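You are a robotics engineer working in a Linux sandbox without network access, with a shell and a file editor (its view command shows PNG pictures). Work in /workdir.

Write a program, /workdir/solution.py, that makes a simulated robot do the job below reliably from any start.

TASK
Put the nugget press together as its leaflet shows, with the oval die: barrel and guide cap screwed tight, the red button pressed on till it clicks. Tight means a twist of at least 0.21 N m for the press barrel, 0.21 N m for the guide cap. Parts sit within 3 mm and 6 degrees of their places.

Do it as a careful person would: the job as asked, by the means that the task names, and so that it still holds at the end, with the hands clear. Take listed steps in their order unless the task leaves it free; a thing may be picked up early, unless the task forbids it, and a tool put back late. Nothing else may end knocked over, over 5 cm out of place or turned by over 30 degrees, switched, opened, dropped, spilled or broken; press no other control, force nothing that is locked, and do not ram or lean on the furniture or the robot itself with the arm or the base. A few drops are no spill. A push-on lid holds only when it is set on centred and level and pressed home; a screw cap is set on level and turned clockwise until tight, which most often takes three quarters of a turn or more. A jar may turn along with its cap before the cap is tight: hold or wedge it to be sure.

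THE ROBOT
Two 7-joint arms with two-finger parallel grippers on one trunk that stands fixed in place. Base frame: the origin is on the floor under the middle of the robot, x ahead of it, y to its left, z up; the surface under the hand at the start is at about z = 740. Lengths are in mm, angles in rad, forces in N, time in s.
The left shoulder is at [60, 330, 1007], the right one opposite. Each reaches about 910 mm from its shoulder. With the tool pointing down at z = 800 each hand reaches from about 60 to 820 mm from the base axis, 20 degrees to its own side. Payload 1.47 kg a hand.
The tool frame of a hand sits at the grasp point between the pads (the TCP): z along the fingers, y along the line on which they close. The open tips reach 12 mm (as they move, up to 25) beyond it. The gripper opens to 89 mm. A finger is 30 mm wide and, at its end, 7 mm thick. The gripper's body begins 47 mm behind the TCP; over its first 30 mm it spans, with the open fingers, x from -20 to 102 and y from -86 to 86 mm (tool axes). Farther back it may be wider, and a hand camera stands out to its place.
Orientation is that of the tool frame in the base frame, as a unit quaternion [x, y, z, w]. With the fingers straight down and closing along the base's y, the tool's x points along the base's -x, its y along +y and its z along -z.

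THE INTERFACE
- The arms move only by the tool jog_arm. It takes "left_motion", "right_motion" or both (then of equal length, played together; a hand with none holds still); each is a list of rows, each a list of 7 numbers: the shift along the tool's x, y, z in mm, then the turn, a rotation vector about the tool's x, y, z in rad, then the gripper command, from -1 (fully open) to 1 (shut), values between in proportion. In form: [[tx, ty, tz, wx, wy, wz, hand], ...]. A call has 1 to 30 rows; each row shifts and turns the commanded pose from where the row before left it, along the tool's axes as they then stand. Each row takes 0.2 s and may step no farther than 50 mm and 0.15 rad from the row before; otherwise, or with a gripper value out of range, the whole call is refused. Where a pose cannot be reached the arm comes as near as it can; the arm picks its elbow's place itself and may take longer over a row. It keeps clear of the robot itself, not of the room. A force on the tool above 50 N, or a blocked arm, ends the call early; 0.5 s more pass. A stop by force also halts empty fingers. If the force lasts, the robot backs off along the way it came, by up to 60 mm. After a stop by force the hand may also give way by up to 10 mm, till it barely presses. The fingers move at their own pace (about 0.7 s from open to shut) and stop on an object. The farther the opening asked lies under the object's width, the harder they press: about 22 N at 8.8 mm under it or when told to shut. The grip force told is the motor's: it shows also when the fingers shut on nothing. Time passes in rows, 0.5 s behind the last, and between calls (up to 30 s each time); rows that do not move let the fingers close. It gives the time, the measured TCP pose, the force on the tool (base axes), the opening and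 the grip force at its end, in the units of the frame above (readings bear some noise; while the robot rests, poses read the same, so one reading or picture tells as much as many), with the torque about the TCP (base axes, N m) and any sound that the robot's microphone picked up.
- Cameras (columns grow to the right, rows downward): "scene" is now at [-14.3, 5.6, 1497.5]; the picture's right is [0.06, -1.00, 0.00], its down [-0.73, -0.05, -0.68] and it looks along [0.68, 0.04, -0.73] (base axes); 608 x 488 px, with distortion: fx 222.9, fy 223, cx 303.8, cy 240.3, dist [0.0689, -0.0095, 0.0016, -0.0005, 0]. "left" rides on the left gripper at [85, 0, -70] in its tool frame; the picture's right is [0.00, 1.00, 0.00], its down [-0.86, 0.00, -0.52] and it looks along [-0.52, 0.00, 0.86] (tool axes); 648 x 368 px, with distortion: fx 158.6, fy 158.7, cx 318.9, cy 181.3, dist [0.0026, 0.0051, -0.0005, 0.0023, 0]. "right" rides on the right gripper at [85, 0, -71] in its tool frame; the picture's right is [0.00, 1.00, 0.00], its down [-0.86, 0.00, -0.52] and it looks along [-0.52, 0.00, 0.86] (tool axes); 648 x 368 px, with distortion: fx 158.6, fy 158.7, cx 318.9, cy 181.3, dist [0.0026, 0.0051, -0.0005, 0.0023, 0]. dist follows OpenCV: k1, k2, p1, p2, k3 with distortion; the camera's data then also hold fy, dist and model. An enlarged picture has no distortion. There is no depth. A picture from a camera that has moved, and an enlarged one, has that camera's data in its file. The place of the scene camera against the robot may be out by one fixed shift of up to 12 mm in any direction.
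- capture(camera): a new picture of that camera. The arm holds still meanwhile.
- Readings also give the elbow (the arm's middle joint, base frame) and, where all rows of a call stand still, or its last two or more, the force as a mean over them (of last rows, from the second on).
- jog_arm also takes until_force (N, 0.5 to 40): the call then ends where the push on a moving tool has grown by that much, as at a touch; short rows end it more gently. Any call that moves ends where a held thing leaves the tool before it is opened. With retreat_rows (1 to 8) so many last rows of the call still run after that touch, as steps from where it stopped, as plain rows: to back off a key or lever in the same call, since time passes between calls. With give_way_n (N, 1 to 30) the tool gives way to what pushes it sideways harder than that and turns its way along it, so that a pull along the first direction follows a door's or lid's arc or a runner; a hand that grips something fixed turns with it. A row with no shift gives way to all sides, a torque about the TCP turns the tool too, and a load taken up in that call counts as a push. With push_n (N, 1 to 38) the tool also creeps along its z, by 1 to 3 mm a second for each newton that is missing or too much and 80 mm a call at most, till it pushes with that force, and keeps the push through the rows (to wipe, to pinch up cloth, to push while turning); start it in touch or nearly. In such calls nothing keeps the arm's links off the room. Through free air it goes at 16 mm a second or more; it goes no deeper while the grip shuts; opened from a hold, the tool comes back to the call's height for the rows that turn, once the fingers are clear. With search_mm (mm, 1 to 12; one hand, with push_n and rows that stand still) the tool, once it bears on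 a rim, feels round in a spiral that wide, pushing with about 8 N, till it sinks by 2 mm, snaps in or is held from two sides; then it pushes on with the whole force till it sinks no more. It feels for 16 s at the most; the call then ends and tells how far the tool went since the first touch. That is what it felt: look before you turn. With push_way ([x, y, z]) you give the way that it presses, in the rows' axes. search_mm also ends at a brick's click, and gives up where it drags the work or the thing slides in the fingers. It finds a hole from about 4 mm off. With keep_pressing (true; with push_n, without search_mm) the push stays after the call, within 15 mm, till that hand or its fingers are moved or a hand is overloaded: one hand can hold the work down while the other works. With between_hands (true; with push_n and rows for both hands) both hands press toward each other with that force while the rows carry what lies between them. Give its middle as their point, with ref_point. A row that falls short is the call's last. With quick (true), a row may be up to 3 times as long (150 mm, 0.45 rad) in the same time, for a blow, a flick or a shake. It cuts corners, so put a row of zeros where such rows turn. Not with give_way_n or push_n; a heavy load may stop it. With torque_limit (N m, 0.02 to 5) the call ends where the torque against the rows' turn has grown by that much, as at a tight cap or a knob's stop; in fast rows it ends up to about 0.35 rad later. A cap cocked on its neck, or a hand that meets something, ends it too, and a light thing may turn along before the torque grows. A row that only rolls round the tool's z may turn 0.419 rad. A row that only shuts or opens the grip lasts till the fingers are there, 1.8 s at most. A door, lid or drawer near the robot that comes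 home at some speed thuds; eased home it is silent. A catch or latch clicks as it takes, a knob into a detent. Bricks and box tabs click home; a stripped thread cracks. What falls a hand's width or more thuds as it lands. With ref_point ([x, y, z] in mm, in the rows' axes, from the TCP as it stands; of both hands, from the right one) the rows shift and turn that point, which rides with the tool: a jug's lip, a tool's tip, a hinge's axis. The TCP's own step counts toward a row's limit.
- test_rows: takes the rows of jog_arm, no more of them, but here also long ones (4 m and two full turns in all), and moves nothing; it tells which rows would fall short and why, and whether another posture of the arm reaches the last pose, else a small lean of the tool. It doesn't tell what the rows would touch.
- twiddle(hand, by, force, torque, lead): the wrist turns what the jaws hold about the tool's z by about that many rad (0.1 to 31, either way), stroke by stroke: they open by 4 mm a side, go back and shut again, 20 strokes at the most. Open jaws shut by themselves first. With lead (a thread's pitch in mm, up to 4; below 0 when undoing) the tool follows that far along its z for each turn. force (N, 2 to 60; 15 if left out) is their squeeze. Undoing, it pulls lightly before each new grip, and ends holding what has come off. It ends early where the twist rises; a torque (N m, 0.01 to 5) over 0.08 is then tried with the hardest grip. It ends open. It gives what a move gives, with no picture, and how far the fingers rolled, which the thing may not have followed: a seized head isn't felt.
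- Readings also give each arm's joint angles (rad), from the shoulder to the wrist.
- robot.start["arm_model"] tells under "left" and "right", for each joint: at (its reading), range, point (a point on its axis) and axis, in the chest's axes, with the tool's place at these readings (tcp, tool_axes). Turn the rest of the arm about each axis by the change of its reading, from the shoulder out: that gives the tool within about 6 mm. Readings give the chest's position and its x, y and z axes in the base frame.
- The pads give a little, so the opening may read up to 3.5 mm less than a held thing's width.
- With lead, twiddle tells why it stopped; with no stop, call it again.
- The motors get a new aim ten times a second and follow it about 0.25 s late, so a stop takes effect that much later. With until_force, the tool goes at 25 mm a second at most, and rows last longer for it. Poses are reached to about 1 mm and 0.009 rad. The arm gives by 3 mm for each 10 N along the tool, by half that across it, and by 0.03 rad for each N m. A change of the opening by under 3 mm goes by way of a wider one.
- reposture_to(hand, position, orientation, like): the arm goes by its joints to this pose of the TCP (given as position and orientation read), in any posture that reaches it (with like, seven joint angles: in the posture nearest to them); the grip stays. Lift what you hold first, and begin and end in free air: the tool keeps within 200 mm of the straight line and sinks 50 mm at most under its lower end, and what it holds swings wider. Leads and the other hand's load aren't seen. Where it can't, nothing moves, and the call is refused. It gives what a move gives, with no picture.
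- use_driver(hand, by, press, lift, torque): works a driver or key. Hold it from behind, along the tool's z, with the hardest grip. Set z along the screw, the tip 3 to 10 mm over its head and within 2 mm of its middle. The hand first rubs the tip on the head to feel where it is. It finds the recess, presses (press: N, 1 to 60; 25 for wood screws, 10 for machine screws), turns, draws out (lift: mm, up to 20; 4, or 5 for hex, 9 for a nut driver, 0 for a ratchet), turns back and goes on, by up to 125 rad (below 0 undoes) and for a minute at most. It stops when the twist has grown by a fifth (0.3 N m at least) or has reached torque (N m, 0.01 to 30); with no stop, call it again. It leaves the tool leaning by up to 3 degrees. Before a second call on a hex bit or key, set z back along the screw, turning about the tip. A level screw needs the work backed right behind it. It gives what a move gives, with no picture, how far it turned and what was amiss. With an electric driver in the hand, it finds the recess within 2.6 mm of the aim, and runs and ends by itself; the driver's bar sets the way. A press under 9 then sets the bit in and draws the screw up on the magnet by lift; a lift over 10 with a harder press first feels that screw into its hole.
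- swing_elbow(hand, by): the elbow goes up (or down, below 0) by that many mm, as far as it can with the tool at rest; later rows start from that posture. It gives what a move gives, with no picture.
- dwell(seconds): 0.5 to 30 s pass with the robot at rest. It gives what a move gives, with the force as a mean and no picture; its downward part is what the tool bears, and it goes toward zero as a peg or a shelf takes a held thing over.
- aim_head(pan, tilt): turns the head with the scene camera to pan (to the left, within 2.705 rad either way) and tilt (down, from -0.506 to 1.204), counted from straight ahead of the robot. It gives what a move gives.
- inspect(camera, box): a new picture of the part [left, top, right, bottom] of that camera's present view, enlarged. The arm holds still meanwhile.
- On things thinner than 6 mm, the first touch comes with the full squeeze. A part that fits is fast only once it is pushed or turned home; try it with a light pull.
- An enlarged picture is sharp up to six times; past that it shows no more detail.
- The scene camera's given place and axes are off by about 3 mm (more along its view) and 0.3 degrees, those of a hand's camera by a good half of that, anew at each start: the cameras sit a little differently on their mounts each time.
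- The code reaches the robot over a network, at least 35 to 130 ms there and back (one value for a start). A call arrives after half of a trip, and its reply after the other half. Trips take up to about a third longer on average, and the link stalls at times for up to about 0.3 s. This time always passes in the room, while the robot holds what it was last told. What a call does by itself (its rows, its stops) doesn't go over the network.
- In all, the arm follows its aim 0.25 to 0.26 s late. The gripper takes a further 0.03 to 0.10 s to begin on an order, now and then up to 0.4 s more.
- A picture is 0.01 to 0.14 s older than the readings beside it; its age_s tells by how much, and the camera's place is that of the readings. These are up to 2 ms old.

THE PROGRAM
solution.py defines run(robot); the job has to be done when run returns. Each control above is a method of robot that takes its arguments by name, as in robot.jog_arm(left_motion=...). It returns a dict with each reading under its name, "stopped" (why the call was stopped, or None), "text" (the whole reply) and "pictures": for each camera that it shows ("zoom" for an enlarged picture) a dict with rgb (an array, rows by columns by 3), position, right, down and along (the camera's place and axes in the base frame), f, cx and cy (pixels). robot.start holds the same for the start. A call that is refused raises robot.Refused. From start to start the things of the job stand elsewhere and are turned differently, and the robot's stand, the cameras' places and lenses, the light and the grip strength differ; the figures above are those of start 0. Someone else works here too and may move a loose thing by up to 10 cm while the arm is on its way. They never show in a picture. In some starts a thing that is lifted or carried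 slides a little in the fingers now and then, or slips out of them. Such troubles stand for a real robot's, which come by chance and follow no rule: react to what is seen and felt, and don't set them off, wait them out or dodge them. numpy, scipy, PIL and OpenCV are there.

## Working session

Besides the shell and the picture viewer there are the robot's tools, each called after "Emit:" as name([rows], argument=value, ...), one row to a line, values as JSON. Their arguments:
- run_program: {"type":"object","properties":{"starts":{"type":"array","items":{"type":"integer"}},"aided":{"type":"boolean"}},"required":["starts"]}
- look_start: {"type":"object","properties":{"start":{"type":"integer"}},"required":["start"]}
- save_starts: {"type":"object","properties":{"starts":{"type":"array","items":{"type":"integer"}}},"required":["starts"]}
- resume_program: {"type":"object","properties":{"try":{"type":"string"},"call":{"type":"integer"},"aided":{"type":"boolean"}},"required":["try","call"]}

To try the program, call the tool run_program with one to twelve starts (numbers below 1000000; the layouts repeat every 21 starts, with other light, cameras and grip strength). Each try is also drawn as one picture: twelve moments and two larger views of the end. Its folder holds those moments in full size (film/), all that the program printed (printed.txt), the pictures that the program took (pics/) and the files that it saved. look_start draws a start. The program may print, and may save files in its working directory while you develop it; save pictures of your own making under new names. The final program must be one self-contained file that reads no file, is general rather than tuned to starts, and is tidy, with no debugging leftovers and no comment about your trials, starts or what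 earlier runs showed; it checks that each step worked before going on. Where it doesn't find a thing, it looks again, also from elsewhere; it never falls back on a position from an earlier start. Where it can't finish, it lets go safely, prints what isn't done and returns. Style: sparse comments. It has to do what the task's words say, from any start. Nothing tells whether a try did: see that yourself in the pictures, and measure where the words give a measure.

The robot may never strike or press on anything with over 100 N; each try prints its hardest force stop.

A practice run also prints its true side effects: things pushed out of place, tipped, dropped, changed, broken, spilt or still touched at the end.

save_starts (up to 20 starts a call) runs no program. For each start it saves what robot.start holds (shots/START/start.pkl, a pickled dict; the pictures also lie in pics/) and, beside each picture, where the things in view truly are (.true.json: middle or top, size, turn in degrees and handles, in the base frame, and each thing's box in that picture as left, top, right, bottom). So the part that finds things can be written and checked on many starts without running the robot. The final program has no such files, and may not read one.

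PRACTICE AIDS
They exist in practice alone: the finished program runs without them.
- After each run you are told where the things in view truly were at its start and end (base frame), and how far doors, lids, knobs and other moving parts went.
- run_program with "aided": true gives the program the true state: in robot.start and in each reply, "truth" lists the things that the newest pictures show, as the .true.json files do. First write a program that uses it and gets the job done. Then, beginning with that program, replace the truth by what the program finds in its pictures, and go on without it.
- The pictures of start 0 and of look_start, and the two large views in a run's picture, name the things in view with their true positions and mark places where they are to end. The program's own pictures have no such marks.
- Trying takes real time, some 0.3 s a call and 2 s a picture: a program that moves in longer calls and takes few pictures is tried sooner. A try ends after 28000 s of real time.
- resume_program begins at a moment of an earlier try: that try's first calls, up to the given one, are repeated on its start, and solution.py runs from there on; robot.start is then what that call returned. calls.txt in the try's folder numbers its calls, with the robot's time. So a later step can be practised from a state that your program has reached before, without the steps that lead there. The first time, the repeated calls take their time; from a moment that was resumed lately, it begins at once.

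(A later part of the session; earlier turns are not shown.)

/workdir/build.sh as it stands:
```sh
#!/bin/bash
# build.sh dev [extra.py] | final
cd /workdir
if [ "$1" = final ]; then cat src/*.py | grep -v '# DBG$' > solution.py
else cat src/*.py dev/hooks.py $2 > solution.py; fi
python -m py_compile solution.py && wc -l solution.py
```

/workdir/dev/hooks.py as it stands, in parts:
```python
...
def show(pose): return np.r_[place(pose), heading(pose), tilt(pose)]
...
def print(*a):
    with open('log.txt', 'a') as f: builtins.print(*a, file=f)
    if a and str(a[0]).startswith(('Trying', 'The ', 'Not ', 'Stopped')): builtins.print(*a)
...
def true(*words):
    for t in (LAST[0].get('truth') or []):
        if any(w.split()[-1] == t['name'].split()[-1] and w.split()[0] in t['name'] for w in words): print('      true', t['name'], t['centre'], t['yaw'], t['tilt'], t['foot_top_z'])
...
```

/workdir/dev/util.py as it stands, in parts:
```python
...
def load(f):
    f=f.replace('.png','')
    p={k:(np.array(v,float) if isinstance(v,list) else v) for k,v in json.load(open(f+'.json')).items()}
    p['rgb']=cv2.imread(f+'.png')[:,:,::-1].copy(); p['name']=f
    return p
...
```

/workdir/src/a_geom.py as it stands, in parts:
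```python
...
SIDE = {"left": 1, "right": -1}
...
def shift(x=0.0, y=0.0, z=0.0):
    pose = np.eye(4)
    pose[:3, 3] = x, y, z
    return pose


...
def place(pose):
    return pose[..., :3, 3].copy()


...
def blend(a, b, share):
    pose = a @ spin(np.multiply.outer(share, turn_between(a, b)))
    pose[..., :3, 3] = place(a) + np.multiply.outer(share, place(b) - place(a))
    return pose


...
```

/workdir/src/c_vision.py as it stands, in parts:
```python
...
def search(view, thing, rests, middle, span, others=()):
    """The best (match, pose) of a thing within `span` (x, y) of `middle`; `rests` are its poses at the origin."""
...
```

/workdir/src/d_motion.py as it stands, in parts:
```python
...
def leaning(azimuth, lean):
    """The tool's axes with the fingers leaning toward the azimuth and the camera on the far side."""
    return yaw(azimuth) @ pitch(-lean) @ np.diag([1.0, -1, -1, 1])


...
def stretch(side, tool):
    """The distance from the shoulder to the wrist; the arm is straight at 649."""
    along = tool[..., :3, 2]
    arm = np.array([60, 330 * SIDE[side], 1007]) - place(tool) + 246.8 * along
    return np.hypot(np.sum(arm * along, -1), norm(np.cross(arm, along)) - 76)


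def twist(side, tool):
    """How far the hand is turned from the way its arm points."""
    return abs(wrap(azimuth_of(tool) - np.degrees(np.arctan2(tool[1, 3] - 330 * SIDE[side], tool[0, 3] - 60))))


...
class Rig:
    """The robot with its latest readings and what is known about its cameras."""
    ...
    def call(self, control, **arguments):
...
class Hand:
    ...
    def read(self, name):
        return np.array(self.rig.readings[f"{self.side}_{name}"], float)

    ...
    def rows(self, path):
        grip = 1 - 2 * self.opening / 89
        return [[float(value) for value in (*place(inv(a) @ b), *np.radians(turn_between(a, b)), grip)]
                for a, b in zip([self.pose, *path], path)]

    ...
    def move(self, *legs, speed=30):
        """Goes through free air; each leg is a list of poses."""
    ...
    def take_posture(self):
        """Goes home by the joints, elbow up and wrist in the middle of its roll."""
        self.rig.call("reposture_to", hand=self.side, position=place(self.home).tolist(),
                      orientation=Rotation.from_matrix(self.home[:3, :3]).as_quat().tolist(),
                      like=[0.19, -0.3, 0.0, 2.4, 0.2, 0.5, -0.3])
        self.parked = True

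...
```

```bash
cd /workdir; ls runs | tail -15; dev/lg 021_start1 200 | head -150
```

```text
017_start3
017_start4
017_start5
017_start6
017_start7
017_start8
018_start9
019_start6
020_start1
020_start10
020_start11
020_start4
020_start5
020_start8
021_start1
leaflet 0.18 [82.8  2.6  1.  -1.2 60. ] cpu 9
handle [440] cpu 9 1016.9
  options 6 [2.5, 2.6, 2.7] cpu 12
  plan handle right 22 az/lean [(-20, 42), (90, 42)] [723.1 -69.8 893.   90.    0. ] cpu 13
  track handle 0.56 [ 571.1 -277.4  740.   -20.5    0. ]
      true press handle [571.0, -277.0, 747.0] -21.0 0 [740.0, 754.0]
  track handle 0.52 [ 571.1 -277.4  740.   -20.4    0. ]
      true press handle [571.0, -277.0, 747.0] -21.0 0 [740.0, 754.0]
   no way [468] right [723.1 -77.1 964.3  90.  138. ] right hand would fall short: row 14, 15, 16, 17, 18, 19, 20 (row 14: the arm is stretched; short by 54.0 mm and 0.0 rad; another posture of the ar
   no way [469] right [723.1 -77.1 964.3  90.  138. ] right hand would fall short: row 13, 14, 15, 16, 17, 18 (row 13: the arm is stretched; short by 16.0 mm and 0.052 rad; another posture of the arm 
   no way [470] right [723.1 -77.1 964.3  90.  138. ] right hand would fall short: row 11, 12, 13, 14, 15, 16 (row 11: the arm is stretched; short by 24.0 mm and 0.175 rad; another posture of the arm 
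   DROP handle [ 578.3 -106.7  781.9   47.1   32. ]
TROUBLE [474] [('right', array([ 585.1, -100. ,  811.4,   60.5,  170. ]), 0.2)]
Trying again: the handle slipped from the fingers (test).
handle [474] cpu 16 1072.9
  standing 0.63 [566.2 -99.9 740.    1.3   0. ] cpu 22
   no way [488] left [553.7 -78.2 827.4 -60.  147. ] left hand would fall short: row 9 (row 9: joint 1 at its end (1 is at the shoulder); short by 6.0 mm and 0.017 rad; another posture of the arm reac
   no way [489] left [553.7 -78.2 827.4 -60.  147. ] left hand would fall short: row 10 (row 10: joint 1 at its end (1 is at the shoulder); short by 8.0 mm and 0.0 rad; another posture of the arm reac
   no way [490] left [553.7 -78.2 827.4 -60.  147. ] left hand would fall short: row 10 (row 10: joint 1 at its end (1 is at the shoulder); short by 6.0 mm and 0.017 rad; another posture of the arm re
   no way [491] left [553.7 -78.2 827.4 -60.  147. ] left hand would fall short: row 10 (row 10: joint 1 at its end (1 is at the shoulder); short by 5.0 mm and 0.035 rad; another posture of the arm re
   no way [492] left [553.7 -78.2 827.4 -60.  147. ] left hand would fall short: row 5, 6, 7 (row 5: joint 1 at its end (1 is at the shoulder); short by 4.0 mm and 0.052 rad; another posture of the ar
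   no way [493] left [553.7 -78.2 827.4 -60.  147. ] left hand would fall short: row 12 (row 12: joint 1 at its end (1 is at the shoulder); short by 9.0 mm and 0.0 rad; another posture of the arm reac
   no way [494] left [553.7 -78.2 827.4 -60.  147. ] left hand would fall short: row 12 (row 12: joint 1 at its end (1 is at the shoulder); short by 6.0 mm and 0.017 rad; another posture of the arm re
   no way [495] left [553.7 -78.2 827.4 -60.  147. ] left hand would fall short: row 13 (row 13: joint 1 at its end (1 is at the shoulder); short by 1.0 mm and 0.07 rad; another posture of the arm rea
   no way [496] left [553.7 -78.2 827.4 -60.  147. ] left hand would fall short: row 10, 11 (row 10: joint 1 at its end (1 is at the shoulder); short by 8.0 mm and 0.017 rad; another posture of the ar
   no way [497] left [553.7 -78.2 827.4 -60.  147. ] left hand would fall short: row 11 (row 11: joint 1 at its end (1 is at the shoulder); short by 12.0 mm and 0.035 rad; another posture of the arm r
   no way [498] left [553.7 -78.2 827.4 -60.  147. ] left hand would fall short: row 15 (row 15: joint 1 at its end (1 is at the shoulder); short by 7.0 mm and 0.087 rad; another posture of the arm re
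   no way [499] left [553.7 -78.2 827.4 -60.  147. ] left hand would fall short: row 6, 7 (row 6: joint 1 at its end (1 is at the shoulder); short by 4.0 mm and 0.052 rad; another posture of the arm r
   no way [500] left [553.7 -78.2 827.4 -60.  147. ] left hand would fall short: row 6, 7, 8, 9, 10, 11 (row 6: joint 1 at its end (1 is at the shoulder); short by 9.0 mm and 0.052 rad; another postur
  examine handle 0.68 [568.4 -98.9 740.1   1.5   0.3] [507] cpu 25
      true press handle [568.0, -99.0, 747.0] 1.0 0 [740.0, 754.0]
  options 6 [2.4, 2.5, 2.5] cpu 26
  plan handle right 22 az/lean [(2, 42), (90, 42)] [723.1 -69.8 893.   90.    0. ] cpu 26
  track handle 0.54 [568.2 -98.9 740.1   1.7   0.3]
      true press handle [568.0, -99.0, 747.0] 1.0 0 [740.0, 754.0]
  track handle 0.54 [568.3 -98.7 740.1   1.5   0.3]
      true press handle [568.0, -99.0, 747.0] 1.0 0 [740.0, 754.0]
  held 0.57 [723.4 -69.5 933.4  90.2   0.2] was [723.5 -69.1 933.9  90.3   0.2]
      true press handle [724.0, -70.0, 941.0] 90.0 0 [933.0, 948.0]
  slid? 0.63 [723.4 -69.5 933.4  90.2   0.2]
  lowered [722.6 -70.1 893.3  89.8   0.2] [-0.5  0.1  0.8]
  examine handle 0.8 [723.2 -70.3 893.3  90.    1.2] [552] cpu 30
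      true press handle [723.0, -70.0, 900.0] 90.0 0 [893.0, 907.0]
button [552] cpu 30 1192.2
  options 960 [1.2, 1.3, 1.3] cpu 34
  plan button right 21 az/lean [(-10, 35), (60, 35)] [723.1 -69.8 908.   70.    0. ] cpu 35
  track button 0.79 [ 710.6 -327.8  740.     0.     0. ]
      true handle button [711.0, -328.0, 748.0] 69.0 0 [740.0, 756.0]
  track button 0.85 [ 710.7 -328.2  740.     0.     0. ]
      true handle button [711.0, -328.0, 748.0] 69.0 0 [740.0, 756.0]
   DROP button [ 692.8 -223.1  768.6   67.7    0. ]
TROUBLE [584] [('right', array([ 693. , -210. ,  838. ,   60.2,  145. ]), 0.0)]
Trying again: the button slipped from the fingers (test).
button [584] cpu 38 1243.6
  standing 0.74 [ 663.9 -205.7  740.     0.     0. ] cpu 41
  examine button 0.77 [ 661.6 -203.7  756.2  -64.1  178.2] [601] cpu 72
      true handle button [662.0, -204.0, 748.0] -19.0 180 [740.0, 756.0]
  options 0 [] cpu 72
  removals 314 15 [16.2, 16.2, 16.3, 16.3, 16.3] cpu 78
  plan button right 21 az/lean [(-4, -10), (0, 80)] [ 655.3 -199.8  750.8  -90.    90. ] cpu 78
  track button 0.65 [ 662.2 -203.7  756.2  -64.9  178.2]
      true handle button [662.0, -204.0, 748.0] -19.0 180 [740.0, 756.0]
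  track button 0.72 [ 661.7 -203.8  756.2  -63.1  178.2]
      true handle button [662.0, -204.0, 748.0] -19.0 180 [740.0, 756.0]
  set down [ 654.8 -198.9  767.3  -89.6   90.4] [ 1.2 -0.2  0.2]
  examine button 0.78 [ 675.2 -194.5  755.9  173.   179.1] [636] cpu 113
      true handle button [675.0, -194.0, 748.0] 46.0 180 [740.0, 756.0]
button [636] cpu 113 1365.2
  options 0 [] cpu 115
  removals 297 15 [16.2, 16.3, 16.3, 16.5, 16.5] cpu 120
  no reach right [(13, 70), (0, -16)] right hand would fall short: row 19, 20, 21, 22, 23, 24, 25, 26 (row 19: joint 1 at its end (1 is at the shoulder); short by 3.0 mm and 0.052 rad; another postu
  plan button right 21 az/lean [(-7, 70), (0, -16)] [ 640.8 -209.8  751.9  180.    94. ] cpu 121
  track button 0.76 [ 675.2 -194.5  755.9  173.1  179.1]
      true handle button [675.0, -194.0, 748.0] 46.0 180 [740.0, 756.0]
  track button 0.78 [ 675.3 -194.4  755.9  173.2  179.1]
      true handle button [675.0, -194.0, 748.0] 46.0 180 [740.0, 756.0]
   no way [675] right [ 648.  -209.8  788.9   -0.2  164. ] right hand would fall short: row 12, 13, 14, 15, 16, 19 (row 12: joint 1 at its end (1 is at the shoulder); short by 5.0 mm and 0.105 rad; an
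   no way [676] right [ 648.  -209.8  788.9   -0.2  164. ] right hand would fall short: row 13, 14, 15, 16, 19 (row 13: joint 1 at its end (1 is at the shoulder); short by 1.0 mm and 0.087 rad; anothe
   no way [677] right [ 648.  -209.8  788.9   -0.2  164. ] right hand would fall short: row 13, 14, 15, 16 (row 13: joint 1 at its end (1 is at the shoulder); short by 1.0 mm and 0.087 rad; another po
   no way [678] right [ 648.  -209.8  788.9   -0.2  164. ] right hand would fall short: row 15, 16, 17, 18, 21 (row 15: joint 1 at its end (1 is at the shoulder); short by 3.0 mm and 0.052 rad; anothe
   no way [679] right [ 648.  -209.8  788.9   -0.2  164. ] right hand would fall short: row 15, 16, 17, 18, 21 (row 15: joint 1 at its end (1 is at the shoulder); short by 1.0 mm and 0.087 rad; anothe
   no way [680] right [ 648.  -209.8  788.9   -0.2  164. ] right hand would fall short: row 14, 15, 16, 19 (row 14: joint 1 at its end (1 is at the shoulder); short by 8.0 mm and 0.087 rad; another po
   no way [681] right [ 648.  -209.8  788.9   -0.2  164. ] right hand would fall short: row 13, 14, 15, 16, 19 (row 13: joint 1 at its end (1 is at the shoulder); short by 6.0 mm and 0.087 rad; anothe
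   no way [682] right [ 648.  -209.8  788.9   -0.2  164. ] right hand would fall short: row 11, 14, 15, 16, 17, 18, 21 (row 11: joint 1 at its end (1 is at the shoulder); short by 4.0 mm and 0.087 rad
   no way [683] right [ 648.  -209.8  788.9   -0.2  164. ] right hand would fall short: row 16, 17, 18, 19, 22 (row 16: joint 1 at its end (1 is at the shoulder); short by 4.0 mm and 0.035 rad; anothe
   no way [684] right [ 648.  -209.8  788.9   -0.2  164. ] right hand would fall short: row 17, 18, 19, 20, 23 (row 17: joint 1 at its end (1 is at the shoulder); short by 3.0 mm and 0.087 rad; anothe
   no way [685] right [ 648.  -209.8  788.9   -0.2  164. ] right hand would fall short: row 13, 14, 15, 16, 18, 20, 23 (row 13: joint 1 at its end (1 is at the shoulder); short by 2.0 mm and 0.087 rad
   no way [686] right [ 648.  -209.8  788.9   -0.2  164. ] right hand would fall short: row 11, 12, 13, 14 (row 11: joint 1 at its end (1 is at the shoulder); short by 5.0 mm and 0.175 rad; another po
   no way [687] right [ 648.  -209.8  788.9   -0.2  164. ] right hand would fall short: row 9, 10, 11, 12, 13, 14, 15 (row 9: joint 1, 6 at its end (1 is at the shoulder); short by 6.0 mm and 0.122 ra
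TROUBLE [687] [('right', array([ 659. , -191.8,  776.8,   -9.6,  110.5]), 20.8)]
Trying again: the right hand finds no way.
button [687] cpu 124 1451.0
  standing 0.77 [ 677.6 -197.   740.     0.     0. ] cpu 127
  examine button 0.76 [ 675.3 -195.1  756.2 -175.8  179.7] [716] cpu 158
      true handle button [675.0, -195.0, 748.0] 46.0 180 [740.0, 756.0]
  options 0 [] cpu 158
  removals 326 15 [16.1, 16.2, 16.3, 16.4, 16.4] cpu 164
  plan button right 21 az/lean [(4, 70), (0, -16)] [ 640.8 -209.8  751.9  180.    94. ] cpu 164
  track button 0.73 [ 675.2 -195.1  756.2 -175.8  179.7]
      true handle button [675.0, -195.0, 748.0] 46.0 180 [740.0, 756.0]
  track button 0.77 [ 675.3 -195.3  756.2 -175.8  179.7]
      true handle button [675.0, -195.0, 748.0] 46.0 180 [740.0, 756.0]
   no way [742] right [ 648.  -209.9  788.4    0.2  164. ] right hand would fall short: row 12, 13, 14, 15, 16, 19 (row 12: joint 1 at its end (1 is at the shoulder); short by 4.0 mm and 0.087 rad; an
   no way [743] right [ 648.  -209.9  788.4    0.2  164. ] right hand would fall short: row 13, 14, 15, 16, 19 (row 13: joint 1 at its end (1 is at the shoulder); short by 1.0 mm and 0.087 rad; anothe
   no way [744] right [ 648.  -209.9  788.4    0.2  164. ] right hand would fall short: row 13, 14, 15, 16 (row 13: joint 1 at its end (1 is at the shoulder); short by 1.0 mm and 0.087 rad; another po
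   no way [745] right [ 648.  -209.9  788.4    0.2  164. ] right hand would fall short: row 14, 15, 16, 17, 20 (row 14: joint 1 at its end (1 is at the shoulder); short by 4.0 mm and 0.052 rad; anothe
   no way [746] right [ 648.  -209.9  788.4    0.2  164. ] right hand would fall short: row 15, 16, 17, 18, 21 (row 15: joint 1 at its end (1 is at the shoulder); short by 1.0 mm and 0.105 rad; anothe
   no way [747] right [ 648.  -209.9  788.4    0.2  164. ] right hand would fall short: row 14, 15, 16, 17, 20 (row 14: joint 1 at its end (1 is at the shoulder); short by 5.0 mm and 0.087 rad; anothe
   no way [748] right [ 648.  -209.9  788.4    0.2  164. ] right hand would fall short: row 13, 14, 15, 16, 17, 20 (row 13: joint 1 at its end (1 is at the shoulder); short by 1.0 mm and 0.07 rad; ano
   no way [749] right [ 648.  -209.9  788.4    0.2  164. ] right hand would fall short: row 11, 13, 14, 15, 16, 17, 20 (row 11: joint 1 at its end (1 is at the shoulder); short by 4.0 mm and 0.087 rad
   no way [750] right [ 648.  -209.9  788.4    0.2  164. ] right hand would fall short: row 15, 16, 17, 18, 21 (row 15: joint 1 at its end (1 is at the shoulder); short by 5.0 mm and 0.035 rad; anothe
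   no way [751] right [ 648.  -209.9  788.4    0.2  164. ] right hand would fall short: row 17, 18, 19, 20, 23 (row 17: joint 1 at its end (1 is at the shoulder); short by 1.0 mm and 0.07 rad; another
   no way [752] right [ 648.  -209.9  788.4    0.2  164. ] right hand would fall short: row 13, 14, 15, 16, 17, 18, 19, 20, 23 (row 13: joint 1 at its end (1 is at the shoulder); short by 3.0 mm and 0
   no way [753] right [ 648.  -209.9  788.4    0.2  164. ] right hand would fall short: row 11, 12, 13, 14 (row 11: joint 1 at its end (1 is at the shoulder); short by 5.0 mm and 0.175 rad; another po
   no way [754] right [ 648.  -209.9  788.4    0.2  164. ] right hand would fall short: row 9, 10, 11, 12, 13, 14, 15 (row 9: joint 1, 6 at its end (1 is at the shoulder); short by 5.0 mm and 0.122 ra
TROUBLE [754] [('right', array([ 658.7, -197.6,  777.4,    4.4,  110.3]), 20.3)]
Trying again: the right hand finds no way.
button [754] cpu 167 1556.2
  standing 0.74 [ 677.4 -197.7  740.     0.     0. ] cpu 170
  examine button 0.75 [ 675.  -195.8  756.4  165.6  178.9] [783] cpu 191
      true handle button [675.0, -196.0, 748.0] 46.0 180 [740.0, 756.0]
  options 0 [] cpu 191
  removals 320 15 [16.2, 16.3, 16.3, 16.5, 16.5] cpu 196
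  plan button right 21 az/lean [(-14, 70), (0, -16)] [ 640.8 -209.8  751.9  180.    94. ] cpu 196
  track button 0.73 [ 674.9 -195.5  756.4  165.3  178.9]
      true handle button [675.0, -196.0, 748.0] 46.0 180 [740.0, 756.0]
  track button 0.75 [ 675.1 -195.7  756.4  165.2  178.9]
      true handle button [675.0, -196.0, 748.0] 46.0 180 [740.0, 756.0]
   no way [806] right [ 648.  -209.6  789.3    0.   164. ] right hand would fall short: row 12, 13, 14, 15, 16, 19 (row 12: joint 1 at its end (1 is at the shoulder); short by 3.0 mm and 0.087 rad; an
   no way [807] right [ 648.  -209.6  789.3    0.   164. ] right hand would fall short: row 12, 13, 14, 15, 16, 19 (row 12: joint 1 at its end (1 is at the shoulder); short by 0.0 mm and 0.07 rad; ano
   no way [808] right [ 648.  -209.6  789.3    0.   164. ] right hand would fall short: row 12, 13, 14, 15, 16 (row 12: joint 1 at its end (1 is at the shoulder); short by 1.0 mm and 0.087 rad; anothe
   no way [809] right [ 648.  -209.6  789.3    0.   164. ] right hand would fall short: row 14, 15, 16, 17, 18, 21 (row 14: joint 1 at its end (1 is at the shoulder); short by 1.0 mm and 0.07 rad; ano
   no way [810] right [ 648.  -209.6  789.3    0.   164. ] right hand would fall short: row 16, 17, 18, 19, 22 (row 16: joint 1 at its end (1 is at the shoulder); short by 4.0 mm and 0.052 rad; anothe
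   no way [811] right [ 648.  -209.6  789.3    0.   164. ] right hand would fall short: row 11, 12, 13, 14, 15, 16, 19 (row 11: joint 1 at its end (1 is at the shoulder); short by 4.0 mm and 0.07 rad;
   no way [812] right [ 648.  -209.6  789.3    0.   164. ] right hand would fall short: row 13, 14, 15, 16, 19 (row 13: joint 1 at its end (1 is at the shoulder); short by 6.0 mm and 0.087 rad; anothe
   no way [813] right [ 648.  -209.6  789.3    0.   164. ] right hand would fall short: row 11, 16, 17, 18, 19, 22 (row 11: joint 1 at its end (1 is at the shoulder); short by 4.0 mm and 0.105 rad; an
   no way [814] right [ 648.  -209.6  789.3    0.   164. ] right hand would fall short: row 17, 18, 19, 20, 23 (row 17: joint 1 at its end (1 is at the shoulder); short by 2.0 mm and 0.105 rad; anothe
   no way [815] right [ 648.  -209.6  789.3    0.   164. ] right hand would fall short: row 17, 18, 19, 20, 23 (row 17: joint 1, 6 at its end (1 is at the shoulder); short by 5.0 mm and 0.035 rad; ano
   no way [816] right [ 648.  -209.6  789.3    0.   164. ] right hand would fall short: row 13, 14, 15, 16, 18, 20, 23 (row 13: joint 1 at its end (1 is at the shoulder); short by 3.0 mm and 0.087 rad
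   no way [817] right [ 648.  -209.6  789.3    0.   164. ] right hand would fall short: row 11, 12, 13, 14 (row 11: joint 1 at its end (1 is at the shoulder); short by 6.0 mm and 0.192 rad; another po
   no way [818] right [ 648.  -209.6  789.3    0.   164. ] right hand would fall short: row 9, 10, 11, 12, 13, 14, 15 (row 9: joint 1, 6 at its end (1 is at the shoulder); short by 7.0 mm and 0.14 rad
TROUBLE [818] [('right', array([ 658.7, -191.1,  777.7,  -11.8,  110.3]), 21.6)]
Trying again: the right hand finds no way.
button [818] cpu 198 1648.9
  standing 0.75 [ 678.5 -197.7  740.     0.     0. ] cpu 200
  examine button 0.71 [ 675.9 -195.7  756.7  -59.   178.4] [847] cpu 224
      true handle button [676.0, -196.0, 748.0] 46.0 180 [740.0, 756.0]
  options 0 [] cpu 224
  removals 345 15 [16.2, 16.3, 16.5, 16.5, 16.5] cpu 228
  plan button right 21 az/lean [(1, 68), (0, -12)] [ 650.8 -249.8  754.8  -85.4   98. ] cpu 229
```

```bash
cd /workdir; python - <<'E'
import pickle
s=pickle.load(open('shots/1/start.pkl','rb'))
import pprint
pprint.pprint(s['arm_model'],width=200)
print({k:v for k,v in s.items() if k not in('arm_model','pictures','text','truth')})
E
ls runs/021_start1; head -5 runs/021_start1/calls.txt | cut -c1-300
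```

```text
{'left': {'at': [0.25115, 0.06021, 0.27192, 1.61286, -0.01623, 1.47061, -2.61677],
          'axis': [[0.0, 0.0, -1.0], [0.2486, 0.9686, 0.0], [-0.0583, 0.015, -0.9982], [0.4992, 0.8663, -0.0162], [-0.8613, 0.4981, 0.0999], [0.5007, 0.8656, 0.0], [0.0, 0.0, 1.0]],
          'point': [[60.0, 330.0, 0.0], [60.0, 330.0, 0.0], [77.1, 325.6, 292.5], [122.5, 299.4, 289.4], [424.8, 126.0, 332.3], [424.8, 126.0, 332.3], [490.6, 88.0, 235.3]],
          'range': [[-3.05433, 3.05433], [-2.02458, 2.05949], [-3.05433, 3.05433], [-0.05236, 3.15905], [-3.05433, 3.05433], [-1.65806, 3.10669], [-3.05433, 3.05433]],
          'slides': [False, False, False, False, False, False, False],
          'tcp': [490.6, 87.9, 85.5],
          'tool_axes': [[-1.0, -0.0004, 0.0], [-0.0004, 1.0, 0.0], [0.0, 0.0, -1.0]]},
 'right': {'at': [1.36467, -0.60231, -0.77039, 2.07712, -0.40649, 1.52646, -2.43264],
           'axis': [[0.0, 0.0, 1.0], [-0.9788, 0.2047, 0.0], [-0.116, -0.5546, 0.824], [-0.585, 0.7086, 0.3945], [0.7582, 0.6505, -0.0441], [-0.6512, 0.7589, -0.0005], [0.0005, -0.0002, -1.0]],
           'point': [[60.0, -330.0, 0.0], [60.0, -330.0, 0.0], [26.0, -492.5, 241.4], [68.2, -469.6, 262.8], [350.2, -268.0, 318.8], [350.2, -268.0, 318.8], [407.9, -218.5, 221.8]],
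           'range': [[-3.05433, 3.05433], [-2.02458, 2.05949], [-3.05433, 3.05433], [-0.05236, 3.15905], [-3.05433, 3.05433], [-1.65806, 3.10669], [-3.05433, 3.05433]],
           'slides': [False, False, False, False, False, False, False],
           'tcp': [408.0, -218.5, 72.0],
           'tool_axes': [[-1.0, -0.0002, -0.0005], [-0.0002, 1.0, -0.0002], [0.0005, -0.0002, -1.0]]}}
{'stopped': None, 'clock': 0.0, 'left_position': [490.5, 88.2, 1092.4], 'left_orientation': [0.0, 1.0, 0.0, 0.0], 'left_contact_force': [-0.1, -0.3, 0.5], 'left_wrist_torque': [0.01, -0.03, -0.01], 'left_grip_width': 88.9, 'left_grip_force': 0.0, 'left_joint angles': [0.251, 0.059, 0.272, 1.613, -0.016, 1.471, -2.616], 'left_elbow': [121.5, 299.2, 1295.5], 'right_position': [408.0, -218.4, 1079.1], 'right_orientation': [0.0, 1.0, 0.0, 0.0], 'right_contact_force': [-0.8, -0.9, 0.1], 'right_wrist_torque': [-0.01, 0.0, -0.01], 'right_grip_width': 88.8, 'right_grip_force': 0.0, 'right_joint angles': [1.365, -0.602, -0.77, 2.077, -0.407, 1.527, -2.433], 'right_elbow': [69.0, -468.6, 1269.0], 'chest position': [-0.0, -0.1, 1006.9], 'chest axes': [[1.0, 0.0004, 0.0], [-0.0004, 1.0, 0.0], [0.0, 0.0, 1.0]], 'head pan, tilt': [-0.157, 0.841]}
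calls.txt
film
film.png
log.pkl
log.txt
pics
printed.txt
solution.py
1 2.9 s reposture_to
2 5.7 s reposture_to
3 6.8 s dwell
4 6.9 s inspect
5 10.4 s dwell
```

```bash
cd /workdir; cp -r src src_v2a; cat > dev/x_post.py <<'E'

import re
def run(robot):
    rig = Rig(robot)
    rng = np.random.default_rng(1)
    def sample(side):
        while True:
            lean = rng.choice([rng.uniform(20, 50), rng.uniform(-16, 80)], p=[0.7, 0.3])
            t = shift(rng.uniform(520, 780), rng.uniform(-330, 100) * -SIDE[side], rng.uniform(760, 950)) @ leaning(rng.uniform(-90, 90), lean)
            if stretch(side, t) < 630 and twist(side, t) < 85: return t
    def line(a, b, n=9):
        return list(blend(a, b, np.arange(1, n + 1) / n))
    side = 'right'; hand = rig.hands[side]
    rig.hands['left'].take_posture()
    tours = []
    while len(tours) < 60:
        a, b = sample(side), sample(side)
        if stretch(side, np.array(line(a, b))).max() < 634: tours.append((a, b))
    s = SIDE[side]
    homes = [(shift(400, 480 * s, 1000) @ leaning(-15 * s, 20), [0.19, -0.3, 0.0, 2.4, 0.2, 0.5, -0.3]),
             (shift(400, 480 * s, 1000) @ leaning(-15 * s, 20), [-1.2, 0.5, 1.3, 2.4, 0.5, 0.7, -0.3]),
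             (shift(400, 480 * s, 1000) @ leaning(-15 * s, 20), [-1.6, 0.9, 1.8, 2.4, 0.9, 0.9, -0.3]),
             (shift(540, 600 * s, 1000) @ leaning(0 * s, 10), [-0.5, 0.2, 0.0, 1.8, 0.0, 1.0, -0.3]),
             (shift(540, 600 * s, 1000) @ leaning(0 * s, 10), [-1.0, 0.5, 0.7, 1.8, 0.3, 1.0, -0.3]),
             (shift(540, 600 * s, 1000) @ leaning(0 * s, 10), [-1.3, 0.8, 1.1, 1.8, 0.7, 1.2, -0.3])]
    for home, like in homes:
        try:
            rig.call("reposture_to", hand=side, position=place(home).tolist(), orientation=Rotation.from_matrix(home[:3, :3]).as_quat().tolist(), like=like)
        except Trouble as t:
            print('refused', t); continue
        print('HOME', like, '->', hand.read('joint angles').round(2).tolist(), hand.read('elbow'))
        c = Counter()
        for a, b in tours:
            high = shift(z=1000 - a[2, 3]) @ a
            text = rig.call("test_rows", **{f"{side}_motion": hand.rows(line(hand.pose, a, 12) + line(a, b) + line(b, home, 9))})["text"]
            m = re.search(r'\(row (\d+): ([^;(]*)', text) if 'fall short' in text else None
            c[(['to a', 'to b', 'home'][(int(m[1]) > 12) + (int(m[1]) > 21)], m[2]) if m else 'ok'] += 1
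        print('   ', dict(c))
        for a, b in tours[:3]:
            for t in (a, b, home):
                t = shift(z=max(0, 1000 - t[2, 3])) @ t
                try: hand.move([t])
                except Trouble as e: print('     ', e)
                print('     ', show(t), hand.read('joint angles').round(2).tolist(), hand.read('elbow'))
E
./build.sh dev dev/x_post.py
```

```text
1860 solution.py
```

Emit:
run_program(starts=[0])

```text
start 0: the program ran to its end; ended at 249 s after 421 calls; force stops 0; side effects: none; picture: runs/022_start0/film.png
truly, at the start (base frame, mm): catch pan middle [722.0, -132.0, 751.0], turned -93.0 degrees; oval die middle [608.0, 189.0, 758.0], turned -57.0 degrees; press piston middle [735.0, 253.0, 801.0], turned -86.0 degrees; portion sleeve middle [559.0, -181.0, 747.0], turned 176.0 degrees; press handle middle [691.0, -207.0, 747.0], turned -6.0 degrees; press barrel middle [704.0, 158.0, 773.0], turned -88.0 degrees; guide cap middle [584.0, -89.0, 753.0], turned 85.0 degrees; handle button middle [603.0, -159.0, 748.0], turned 33.0 degrees; die board middle [598.0, 231.0, 747.0], turned -77.0 degrees; noodle die middle [588.0, 272.0, 758.0], turned -77.0 degrees; nugget press stand middle [713.0, 30.0, 772.0], turned -90.0 degrees; party box cover middle [628.0, -372.0, 757.0], turned 0.0 degrees; enamel pot cover middle [598.0, 440.0, 761.0], turned -90.0 degrees
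truly, at the end (base frame, mm): catch pan middle [722.0, -132.0, 751.0], turned -93.0 degrees; oval die middle [608.0, 189.0, 758.0], turned -57.0 degrees; press piston middle [735.0, 253.0, 801.0], turned -86.0 degrees; portion sleeve middle [559.0, -181.0, 747.0], turned 176.0 degrees; press handle middle [691.0, -207.0, 747.0], turned -6.0 degrees; press barrel middle [704.0, 158.0, 773.0], turned -88.0 degrees; guide cap middle [584.0, -89.0, 753.0], turned 85.0 degrees; handle button middle [603.0, -159.0, 748.0], turned 33.0 degrees; gold divider middle [568.0, -537.0, 768.0], turned -90.0 degrees; gold divider middle [568.0, -507.0, 768.0], turned -90.0 degrees; divider holder middle [568.0, -522.0, 749.0], turned -90.0 degrees; enamel pot cover middle [598.0, 440.0, 761.0], turned -90.0 degrees; roll rack middle [730.0, -660.0, 749.0], turned 0.0 degrees; charcoal cartridge middle [588.0, 630.0, 761.0], turned -90.0 degrees; party box cover middle [628.0, -372.0, 757.0], turned 0.0 degrees; chili dip cup middle [718.0, -797.0, 756.0], turned -90.0 degrees
```

```bash
cd /workdir; cat runs/022_start0/log.txt | cut -c1-260
```

```text
HOME [0.19, -0.3, 0.0, 2.4, 0.2, 0.5, -0.3] -> [-0.08, -0.6, -0.4, 2.54, -0.0, 0.89, -0.71] [ -67.9 -340.6 1275.7]
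    {'ok': 60}
      [ 766.6 -195.9 1000.    59.   144.6] [0.22, 0.63, -0.25, 1.24, 0.78, 1.05, -1.31] [ 271.9 -294.6 1213.3]
      [ 715.9  -98.6 1000.    51.9  147.7] [0.48, 0.47, -0.28, 1.52, 0.65, 0.8, -1.02] [ 222.6 -258.2 1245.1]
      [ 400. -480. 1000.   15.  160.] [0.06, -0.64, -0.52, 2.53, -0.11, 0.91, -0.62] [ -77.6 -364.8 1270.2]
      [ 624.8 -242.5 1000.    45.1  150.9] [0.56, 0.08, -0.51, 2.01, 0.56, 0.74, -1.09] [ 133.2 -315.2 1295.8]
      [ 550.1  -61.9 1000.    20.3  155.2] [0.77, 0.0, -0.25, 2.1, -0.1, 0.62, 0.23] [ 107.1 -305.5 1301.1]
      [ 400. -480. 1000.   15.  160.] [0.38, -0.82, -0.77, 2.53, -0.43, 0.98, -0.36] [-102.9 -431.8 1234.4]
      [ 639.4 -303.2 1000.    63.5  132.5] [1.75, -0.88, -1.63, 1.94, -0.17, 0.74, -1.1] [ 150.3 -549.4 1191.9]
      [ 652.5 -110.3 1000.   -63.4  171. ] [3.02, -0.74, -2.21, 1.14, -0.72, 1.54, 1.81] [ 286.5 -316.  1201.6]
      [ 400. -480. 1000.   15.  160.] [0.83, -1.27, -0.96, 2.47, -0.92, 1.34, 0.04] [ -88.3 -563.7 1124.4]
HOME [-1.2, 0.5, 1.3, 2.4, 0.5, 0.7, -0.3] -> [-0.84, -0.56, 0.26, 2.52, 0.48, 0.99, -1.1] [  -7.  -236.3 1281. ]
    {'ok': 60}
      [ 766.6 -195.9 1000.    59.   144.6] [-0.31, 0.67, 0.56, 1.3, 0.2, 0.88, -1.05] [ 276.3 -369.8 1211. ]
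      [ 715.9  -98.6 1000.    51.9  147.7] [-0.15, 0.49, 0.52, 1.55, 0.16, 0.7, -0.74] [ 240.9 -331.6 1244.5]
      [ 400. -480. 1000.   15.  160.] [-0.66, -0.55, 0.11, 2.52, 0.38, 0.96, -1.02] [ -21.3 -259.8 1283.5]
      [ 624.8 -242.5 1000.    45.1  150.9] [-0.35, 0.08, 0.42, 2.01, 0.45, 0.72, -1.02] [ 133.5 -332.1 1295.3]
      [ 550.1  -61.9 1000.    20.3  155.2] [-0.1, 0.01, 0.62, 2.1, -0.13, 0.61, 0.26] [ 108.6 -302.9 1299.5]
      [ 400. -480. 1000.   15.  160.] [-0.35, -0.56, -0.17, 2.54, 0.19, 0.91, -0.87] [ -48.7 -297.1 1285. ]
      [ 639.4 -303.2 1000.    63.5  132.5] [0.05, 0.22, -0.28, 1.87, 1.01, 1.09, -1.83] [ 173.7 -338.3 1285. ]
      [ 652.5 -110.3 1000.   -63.4  171. ] [0.61, 0.58, -0.3, 1.18, 0.01, 1.38, 1.45] [ 237.1 -226.8 1224.8]
      [ 400. -480. 1000.   15.  160.] [0.41, -0.84, -0.8, 2.54, -0.47, 0.98, -0.33] [-102.7 -441.5 1229. ]
HOME [-1.6, 0.9, 1.8, 2.4, 0.9, 0.9, -0.3] -> [-1.05, -0.6, 0.44, 2.51, 0.6, 1.05, -1.19] [  14.7 -206.3 1277.4]
    {'ok': 60}
      [ 766.6 -195.9 1000.    59.   144.6] [-0.42, 0.72, 0.74, 1.29, 0.04, 0.88, -0.96] [ 275.8 -391.7 1200.7]
      [ 715.9  -98.6 1000.    51.9  147.7] [-0.27, 0.54, 0.68, 1.55, 0.0, 0.7, -0.65] [ 248.4 -345.  1239.4]
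      [ 400. -480. 1000.   15.  160.] [-0.88, -0.57, 0.3, 2.52, 0.51, 1.0, -1.12] [  -3.1 -227.7 1283.6]
      [ 624.8 -242.5 1000.    45.1  150.9] [-0.59, 0.08, 0.67, 2.02, 0.43, 0.71, -1.0] [ 135.2 -340.9 1296.8]
      [ 550.1  -61.9 1000.    20.3  155.2] [-0.35, 0.01, 0.87, 2.09, -0.13, 0.62, 0.25] [ 107.  -306.7 1300.7]
      [ 400. -480. 1000.   15.  160.] [-0.5, -0.56, -0.03, 2.54, 0.29, 0.92, -0.94] [ -33.2 -278.7 1282.4]
      [ 639.4 -303.2 1000.    63.5  132.5] [-0.15, 0.21, -0.06, 1.88, 0.98, 1.06, -1.83] [ 170.4 -349.6 1279.8]
      [ 652.5 -110.3 1000.   -63.4  171. ] [0.48, 0.56, -0.1, 1.18, -0.1, 1.39, 1.51] [ 237.8 -240.3 1227.5]
      [ 400. -480. 1000.   15.  160.] [0.23, -0.71, -0.66, 2.53, -0.27, 0.92, -0.49] [ -86.  -397.7 1254.3]
HOME [-0.5, 0.2, 0.0, 1.8, 0.0, 1.0, -0.3] -> [-0.58, 0.14, 0.04, 1.82, 0.1, 1.03, -0.59] [ 139.2 -377.9 1289.7]
    {'ok': 59, ('home', 'joint 6, 7 at its end '): 1}
      [ 766.6 -195.9 1000.    59.   144.6] [-0.22, 0.64, 0.41, 1.28, 0.32, 0.91, -1.11] [ 274.5 -353.2 1210.6]
      [ 715.9  -98.6 1000.    51.9  147.7] [-0.02, 0.48, 0.36, 1.52, 0.25, 0.72, -0.79] [ 241.  -315.6 1243.1]
      [ 540. -600. 1000.    0.  170.] [-0.48, 0.14, -0.07, 1.82, 0.12, 1.03, -0.61] [ 140.4 -376.8 1294. ]
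      [ 624.8 -242.5 1000.    45.1  150.9] [-0.16, 0.08, 0.23, 2.0, 0.47, 0.73, -1.02] [ 134.7 -331.2 1294.9]
      [ 550.1  -61.9 1000.    20.3  155.2] [0.07, -0.01, 0.45, 2.11, -0.12, 0.61, 0.25] [ 100.5 -304.3 1299.2]
      [ 540. -600. 1000.    0.  170.] [-0.37, 0.15, -0.19, 1.8, 0.14, 1.04, -0.62] [ 143.8 -373.6 1289. ]
      [ 639.4 -303.2 1000.    63.5  132.5] [-0.35, 0.22, 0.16, 1.87, 0.93, 1.03, -1.8] [ 168.2 -362.7 1281.7]
      [ 652.5 -110.3 1000.   -63.4  171. ] [0.37, 0.56, 0.06, 1.18, -0.19, 1.39, 1.57] [ 246.1 -254.7 1228.6]
      [ 540. -600. 1000.    0.  170.] [-0.32, 0.14, -0.24, 1.83, 0.14, 1.04, -0.61] [ 140.  -371.2 1289.6]
HOME [-1.0, 0.5, 0.7, 1.8, 0.3, 1.0, -0.3] -> [-1.06, 0.16, 0.55, 1.82, -0.0, 1.03, -0.52] [ 128.  -394.4 1289.4]
    {'ok': 60}
      [ 766.6 -195.9 1000.    59.   144.6] [-0.46, 0.75, 0.81, 1.29, -0.03, 0.88, -0.93] [ 279.2 -396.1 1197.3]
      [ 715.9  -98.6 1000.    51.9  147.7] [-0.33, 0.57, 0.77, 1.54, -0.1, 0.7, -0.59] [ 252.1 -358.6 1231.3]
      [ 540. -600. 1000.    0.  170.] [-0.93, 0.15, 0.41, 1.82, 0.04, 1.03, -0.55] [ 130.9 -391.  1289.3]
      [ 624.8 -242.5 1000.    45.1  150.9] [-0.74, 0.11, 0.84, 2.01, 0.38, 0.7, -0.95] [ 134.4 -344.5 1295.8]
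      [ 550.1  -61.9 1000.    20.3  155.2] [-0.51, -0.01, 1.03, 2.11, -0.1, 0.6, 0.22] [ 105.  -302.6 1298.8]
      [ 540. -600. 1000.    0.  170.] [-0.83, 0.14, 0.3, 1.82, 0.05, 1.04, -0.55] [ 131.7 -386.3 1291.9]
      [ 639.4 -303.2 1000.    63.5  132.5] [-0.8, 0.26, 0.66, 1.89, 0.82, 0.95, -1.74] [ 162.7 -391.2 1280.3]
      [ 652.5 -110.3 1000.   -63.4  171. ] [0.18, 0.6, 0.38, 1.16, -0.36, 1.43, 1.65] [ 257.7 -275.9 1222.2]
      [ 540. -600. 1000.    0.  170.] [-0.67, 0.14, 0.13, 1.83, 0.09, 1.03, -0.58] [ 136.1 -384.5 1289.8]
HOME [-1.3, 0.8, 1.1, 1.8, 0.7, 1.2, -0.3] -> [-1.0, 0.16, 0.48, 1.82, 0.02, 1.03, -0.53] [ 133.1 -394.4 1289.4]
    {'ok': 59, ('home', 'joint 6, 7 at its end '): 1}
      [ 766.6 -195.9 1000.    59.   144.6] [-0.44, 0.73, 0.78, 1.3, -0.0, 0.87, -0.95] [ 276.4 -393.3 1197.6]
      [ 715.9  -98.6 1000.    51.9  147.7] [-0.3, 0.56, 0.72, 1.53, -0.03, 0.69, -0.63] [ 250.9 -354.9 1234.2]
      [ 540. -600. 1000.    0.  170.] [-0.96, 0.16, 0.44, 1.81, 0.02, 1.04, -0.54] [ 130.9 -389.1 1290.3]
      [ 624.8 -242.5 1000.    45.1  150.9] [-0.61, 0.09, 0.7, 2.0, 0.41, 0.72, -0.98] [ 133.9 -340.6 1293.5]
      [ 550.1  -61.9 1000.    20.3  155.2] [-0.38, -0.01, 0.9, 2.11, -0.11, 0.61, 0.25] [ 100.5 -304.9 1300.3]
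      [ 540. -600. 1000.    0.  170.] [-0.78, 0.15, 0.25, 1.81, 0.05, 1.04, -0.55] [ 135.8 -385.2 1288.5]
      [ 639.4 -303.2 1000.    63.5  132.5] [-0.76, 0.24, 0.61, 1.9, 0.84, 0.96, -1.76] [ 164.6 -384.5 1279.6]
      [ 652.5 -110.3 1000.   -63.4  171. ] [0.19, 0.59, 0.35, 1.16, -0.36, 1.43, 1.65] [ 254.5 -274.8 1221.2]
      [ 540. -600. 1000.    0.  170.] [-0.65, 0.15, 0.12, 1.82, 0.09, 1.03, -0.58] [ 137.1 -383.7 1288.3]
```

```bash
cd /workdir; python - <<'E'
import json,glob,collections
d=collections.defaultdict(list)
for s in range(20):
    seen={}
    for f in glob.glob(f'shots/{s}/pics/*.true.json'):
        j=json.load(open(f)); j=j['things'] if isinstance(j,dict) and 'things' in j else j
        for t in j: seen[t['name']]=t
    st=[t for n,t in seen.items() if 'stand' in n and 'press' in n][0]['centre']
    for n,t in seen.items(): d[n].append((t['centre'][0],t['centre'][1]-st[1],t['foot_top_z'][1]))
import numpy as np
for n,v in sorted(d.items(),key=lambda kv:np.mean(kv[1],0)[1]):
    v=np.array(v); print(f'{n:28s}',len(v),v.min(0),v.max(0))
E
```

```text
Traceback (most recent call last):
  File "<stdin>", line 8, in <module>
IndexError: list index out of range
```

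View /workdir/runs/022_start0/film.png

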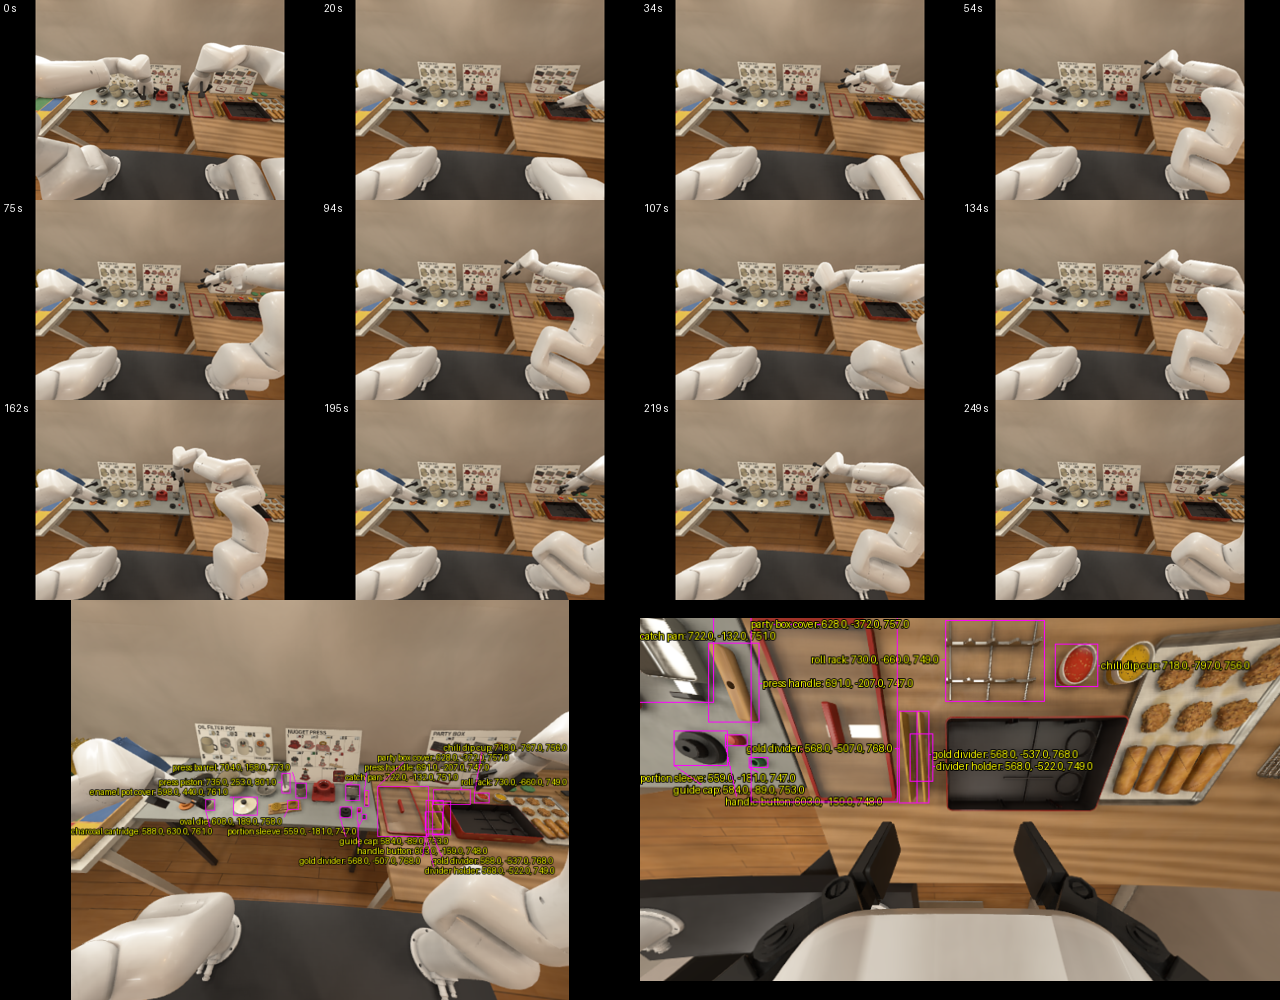

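```bash
cd /workdir; cat dev/S.py dev/ed.py; ls dev
```

```text
# loads src/*.py into one namespace for offline tests
import glob,sys,json,time
sys.path.insert(0,'/workdir/dev')
for _f in sorted(glob.glob('/workdir/src/*.py')):
    exec(compile(open(_f).read(),_f,'exec'),globals())
from util import L,load,grid
np.set_printoptions(precision=2,suppress=True,linewidth=170)
def P(pose): return np.r_[place(pose),heading(pose),tilt(pose)]
def overlay(view,items,s=2,crop=None,flip=True,gain=1.0,others=True):
    im=cv2.resize(np.clip(view.rgb[:,:,::-1]*gain,0,255).astype(np.uint8),None,fx=s,fy=s,interpolation=cv2.INTER_CUBIC)
    allu=[]
    for k,(thing,pose) in enumerate(items):
        pts,uv,n=view.outline(thing,pose,[it for j,it in enumerate(items) if j!=k] if others else ())
        if not len(pts): continue
        sc=view.scale(pts.mean(0))
        miss,clear=view.nearest_edges(uv,n,max(1.5,.5*sc))
        for q,m,c in zip((uv+.5)*s-.5,miss,clear):
            col=(0,255,0) if c>.4 and abs(m)<max(.8,.3*sc) else (255,0,255)
            cv2.circle(im,(int(round(q[0]*8)),int(round(q[1]*8))),7,col,-1,cv2.LINE_AA,3)
        allu.append(uv*s)
    if crop and allu:
        u=np.vstack(allu); c=(u.min(0)+u.max(0))/2
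        x0=int(np.clip(c[0]-crop[0]/2,0,max(0,im.shape[1]-crop[0])));y0=int(np.clip(c[1]-crop[1]/2,0,max(0,im.shape[0]-crop[1])))
        im=im[y0:y0+crop[1],x0:x0+crop[0]]
    return np.ascontiguousarray(im[::-1,::-1]) if flip and view.camera!='scene' else np.ascontiguousarray(im)
CAMT=np.eye(4); CAMT[:3,3]=85,0,-70; CAMT[:3,:3]=Rotation.from_matrix(np.c_[[0,1,0],[-.856,0,-.517],[-.517,0,.856]]).as_matrix()
def tcp(r,h):
    T=shift(*r[h+'_position']); T[:3,:3]=Rotation.from_quat(r[h+'_orientation']).as_matrix(); return T
GREY=np.array((135,132,122),np.float32)
def V(run,n,cam,err=np.eye(4),grey=GREY,opening=89):
    # old pictures without readings: start 0 only, stated pose minus its world offset
    p=L(run,n); C=camera_pose(p)
    if cam=='scene':
        v=View(p,cam,C,err); v.grey=grey; return v
    T=shift(*{'left':(-.3,-1.25,.3),'right':(1.05,.1,.05)}[cam])@C@inv(CAMT)
    v=View(p,cam,T@CAMT,err,[(T,opening)]); v.grey=grey; return v
def logviews(st,run=14):
    import pickle; out=[]
    for h,r,p in pickle.load(open(f'/workdir/runs/{run:03d}_start{st}/log.pkl','rb')):
        if r[h+'_position'][0]<562 and abs(abs(r[h+'_position'][1])-50)<3: continue
        out.append(View(p,h+str(st),tcp(r,h)@CAMT,np.eye(4),[(tcp(r,h),89)])); out[-1].grey=GREY
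    return out
THINGS={t.name:t for t in list(globals().values()) if isinstance(t,Thing)}
def show(pose): return P(pose)
def cpu(): return 'cpu %.0f' % time.process_time()
def runviews(run):
    import pickle,os
    d=f'/workdir/runs/{run}'
    log=pickle.load(open(d+'/log.pkl','rb'))
    files=sorted(glob.glob(d+'/pics/*_zoom.png'),key=lambda f:int(os.path.basename(f).split('_')[0]))
    out=[]
    for e,f in zip(log,files[-len(log):] if len(files)>=len(log) else files):
        out.append(Lazy(e,f))
    return out
class Lazy:
    def __init__(s,e,f): s.e,s.file,s.n,s.camera=e,f,e['n'],e['camera']; s._v=None
    @property
    def v(s):
        if s._v is None:
            e=s.e; p=dict(rgb=cv2.imread(s.file)[:,:,::-1],f=e['f'],cx=e['cx'],cy=e['cy'])
            s._v=View(p,e['camera'],e['carrier'],e['mount'],e['hands']); s._v.grey=e['grey']
        return s._v
    @property
    def things(s): return [(THINGS[n],p) for n,p in list(s.e['poses'].items())+s.e['load']]
def byn(run,n): return min(runviews(run),key=lambda l:abs(l.n-n))
def lean_of(t): return np.degrees(np.arctan2(t[2, 0], -t[2, 2]))
def true(*a): pass
CALLS=[0]
def sub(f, a, b, n=1):
    f='/workdir/src/'+f if not f.startswith('/') else f
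    s=open(f).read()
    assert s.count(a)>=1, (f,a)
    assert n==0 or s.count(a)==n, (f,a,s.count(a))
    open(f,'w').write(s.replace(a,b))
def between(f, start, end, new):
    f='/workdir/src/'+f if not f.startswith('/') else f
    s=open(f).read()
    assert s.count(start)==1,(f,start,s.count(start))
    i=s.index(start); j=s.index(end,i+1) if end else len(s)
    open(f,'w').write(s[:i]+new+s[j:])
S.py
after.py
dims.py
drop.py
ed.py
err.pkl
hooks.py
lg
lib0.py
mk.py
mont.py
parts.py
restore.py
stats.py
t1.py
t2.py
texam.py
tfind.py
tsurvey.py
util.py
x_post.py
```

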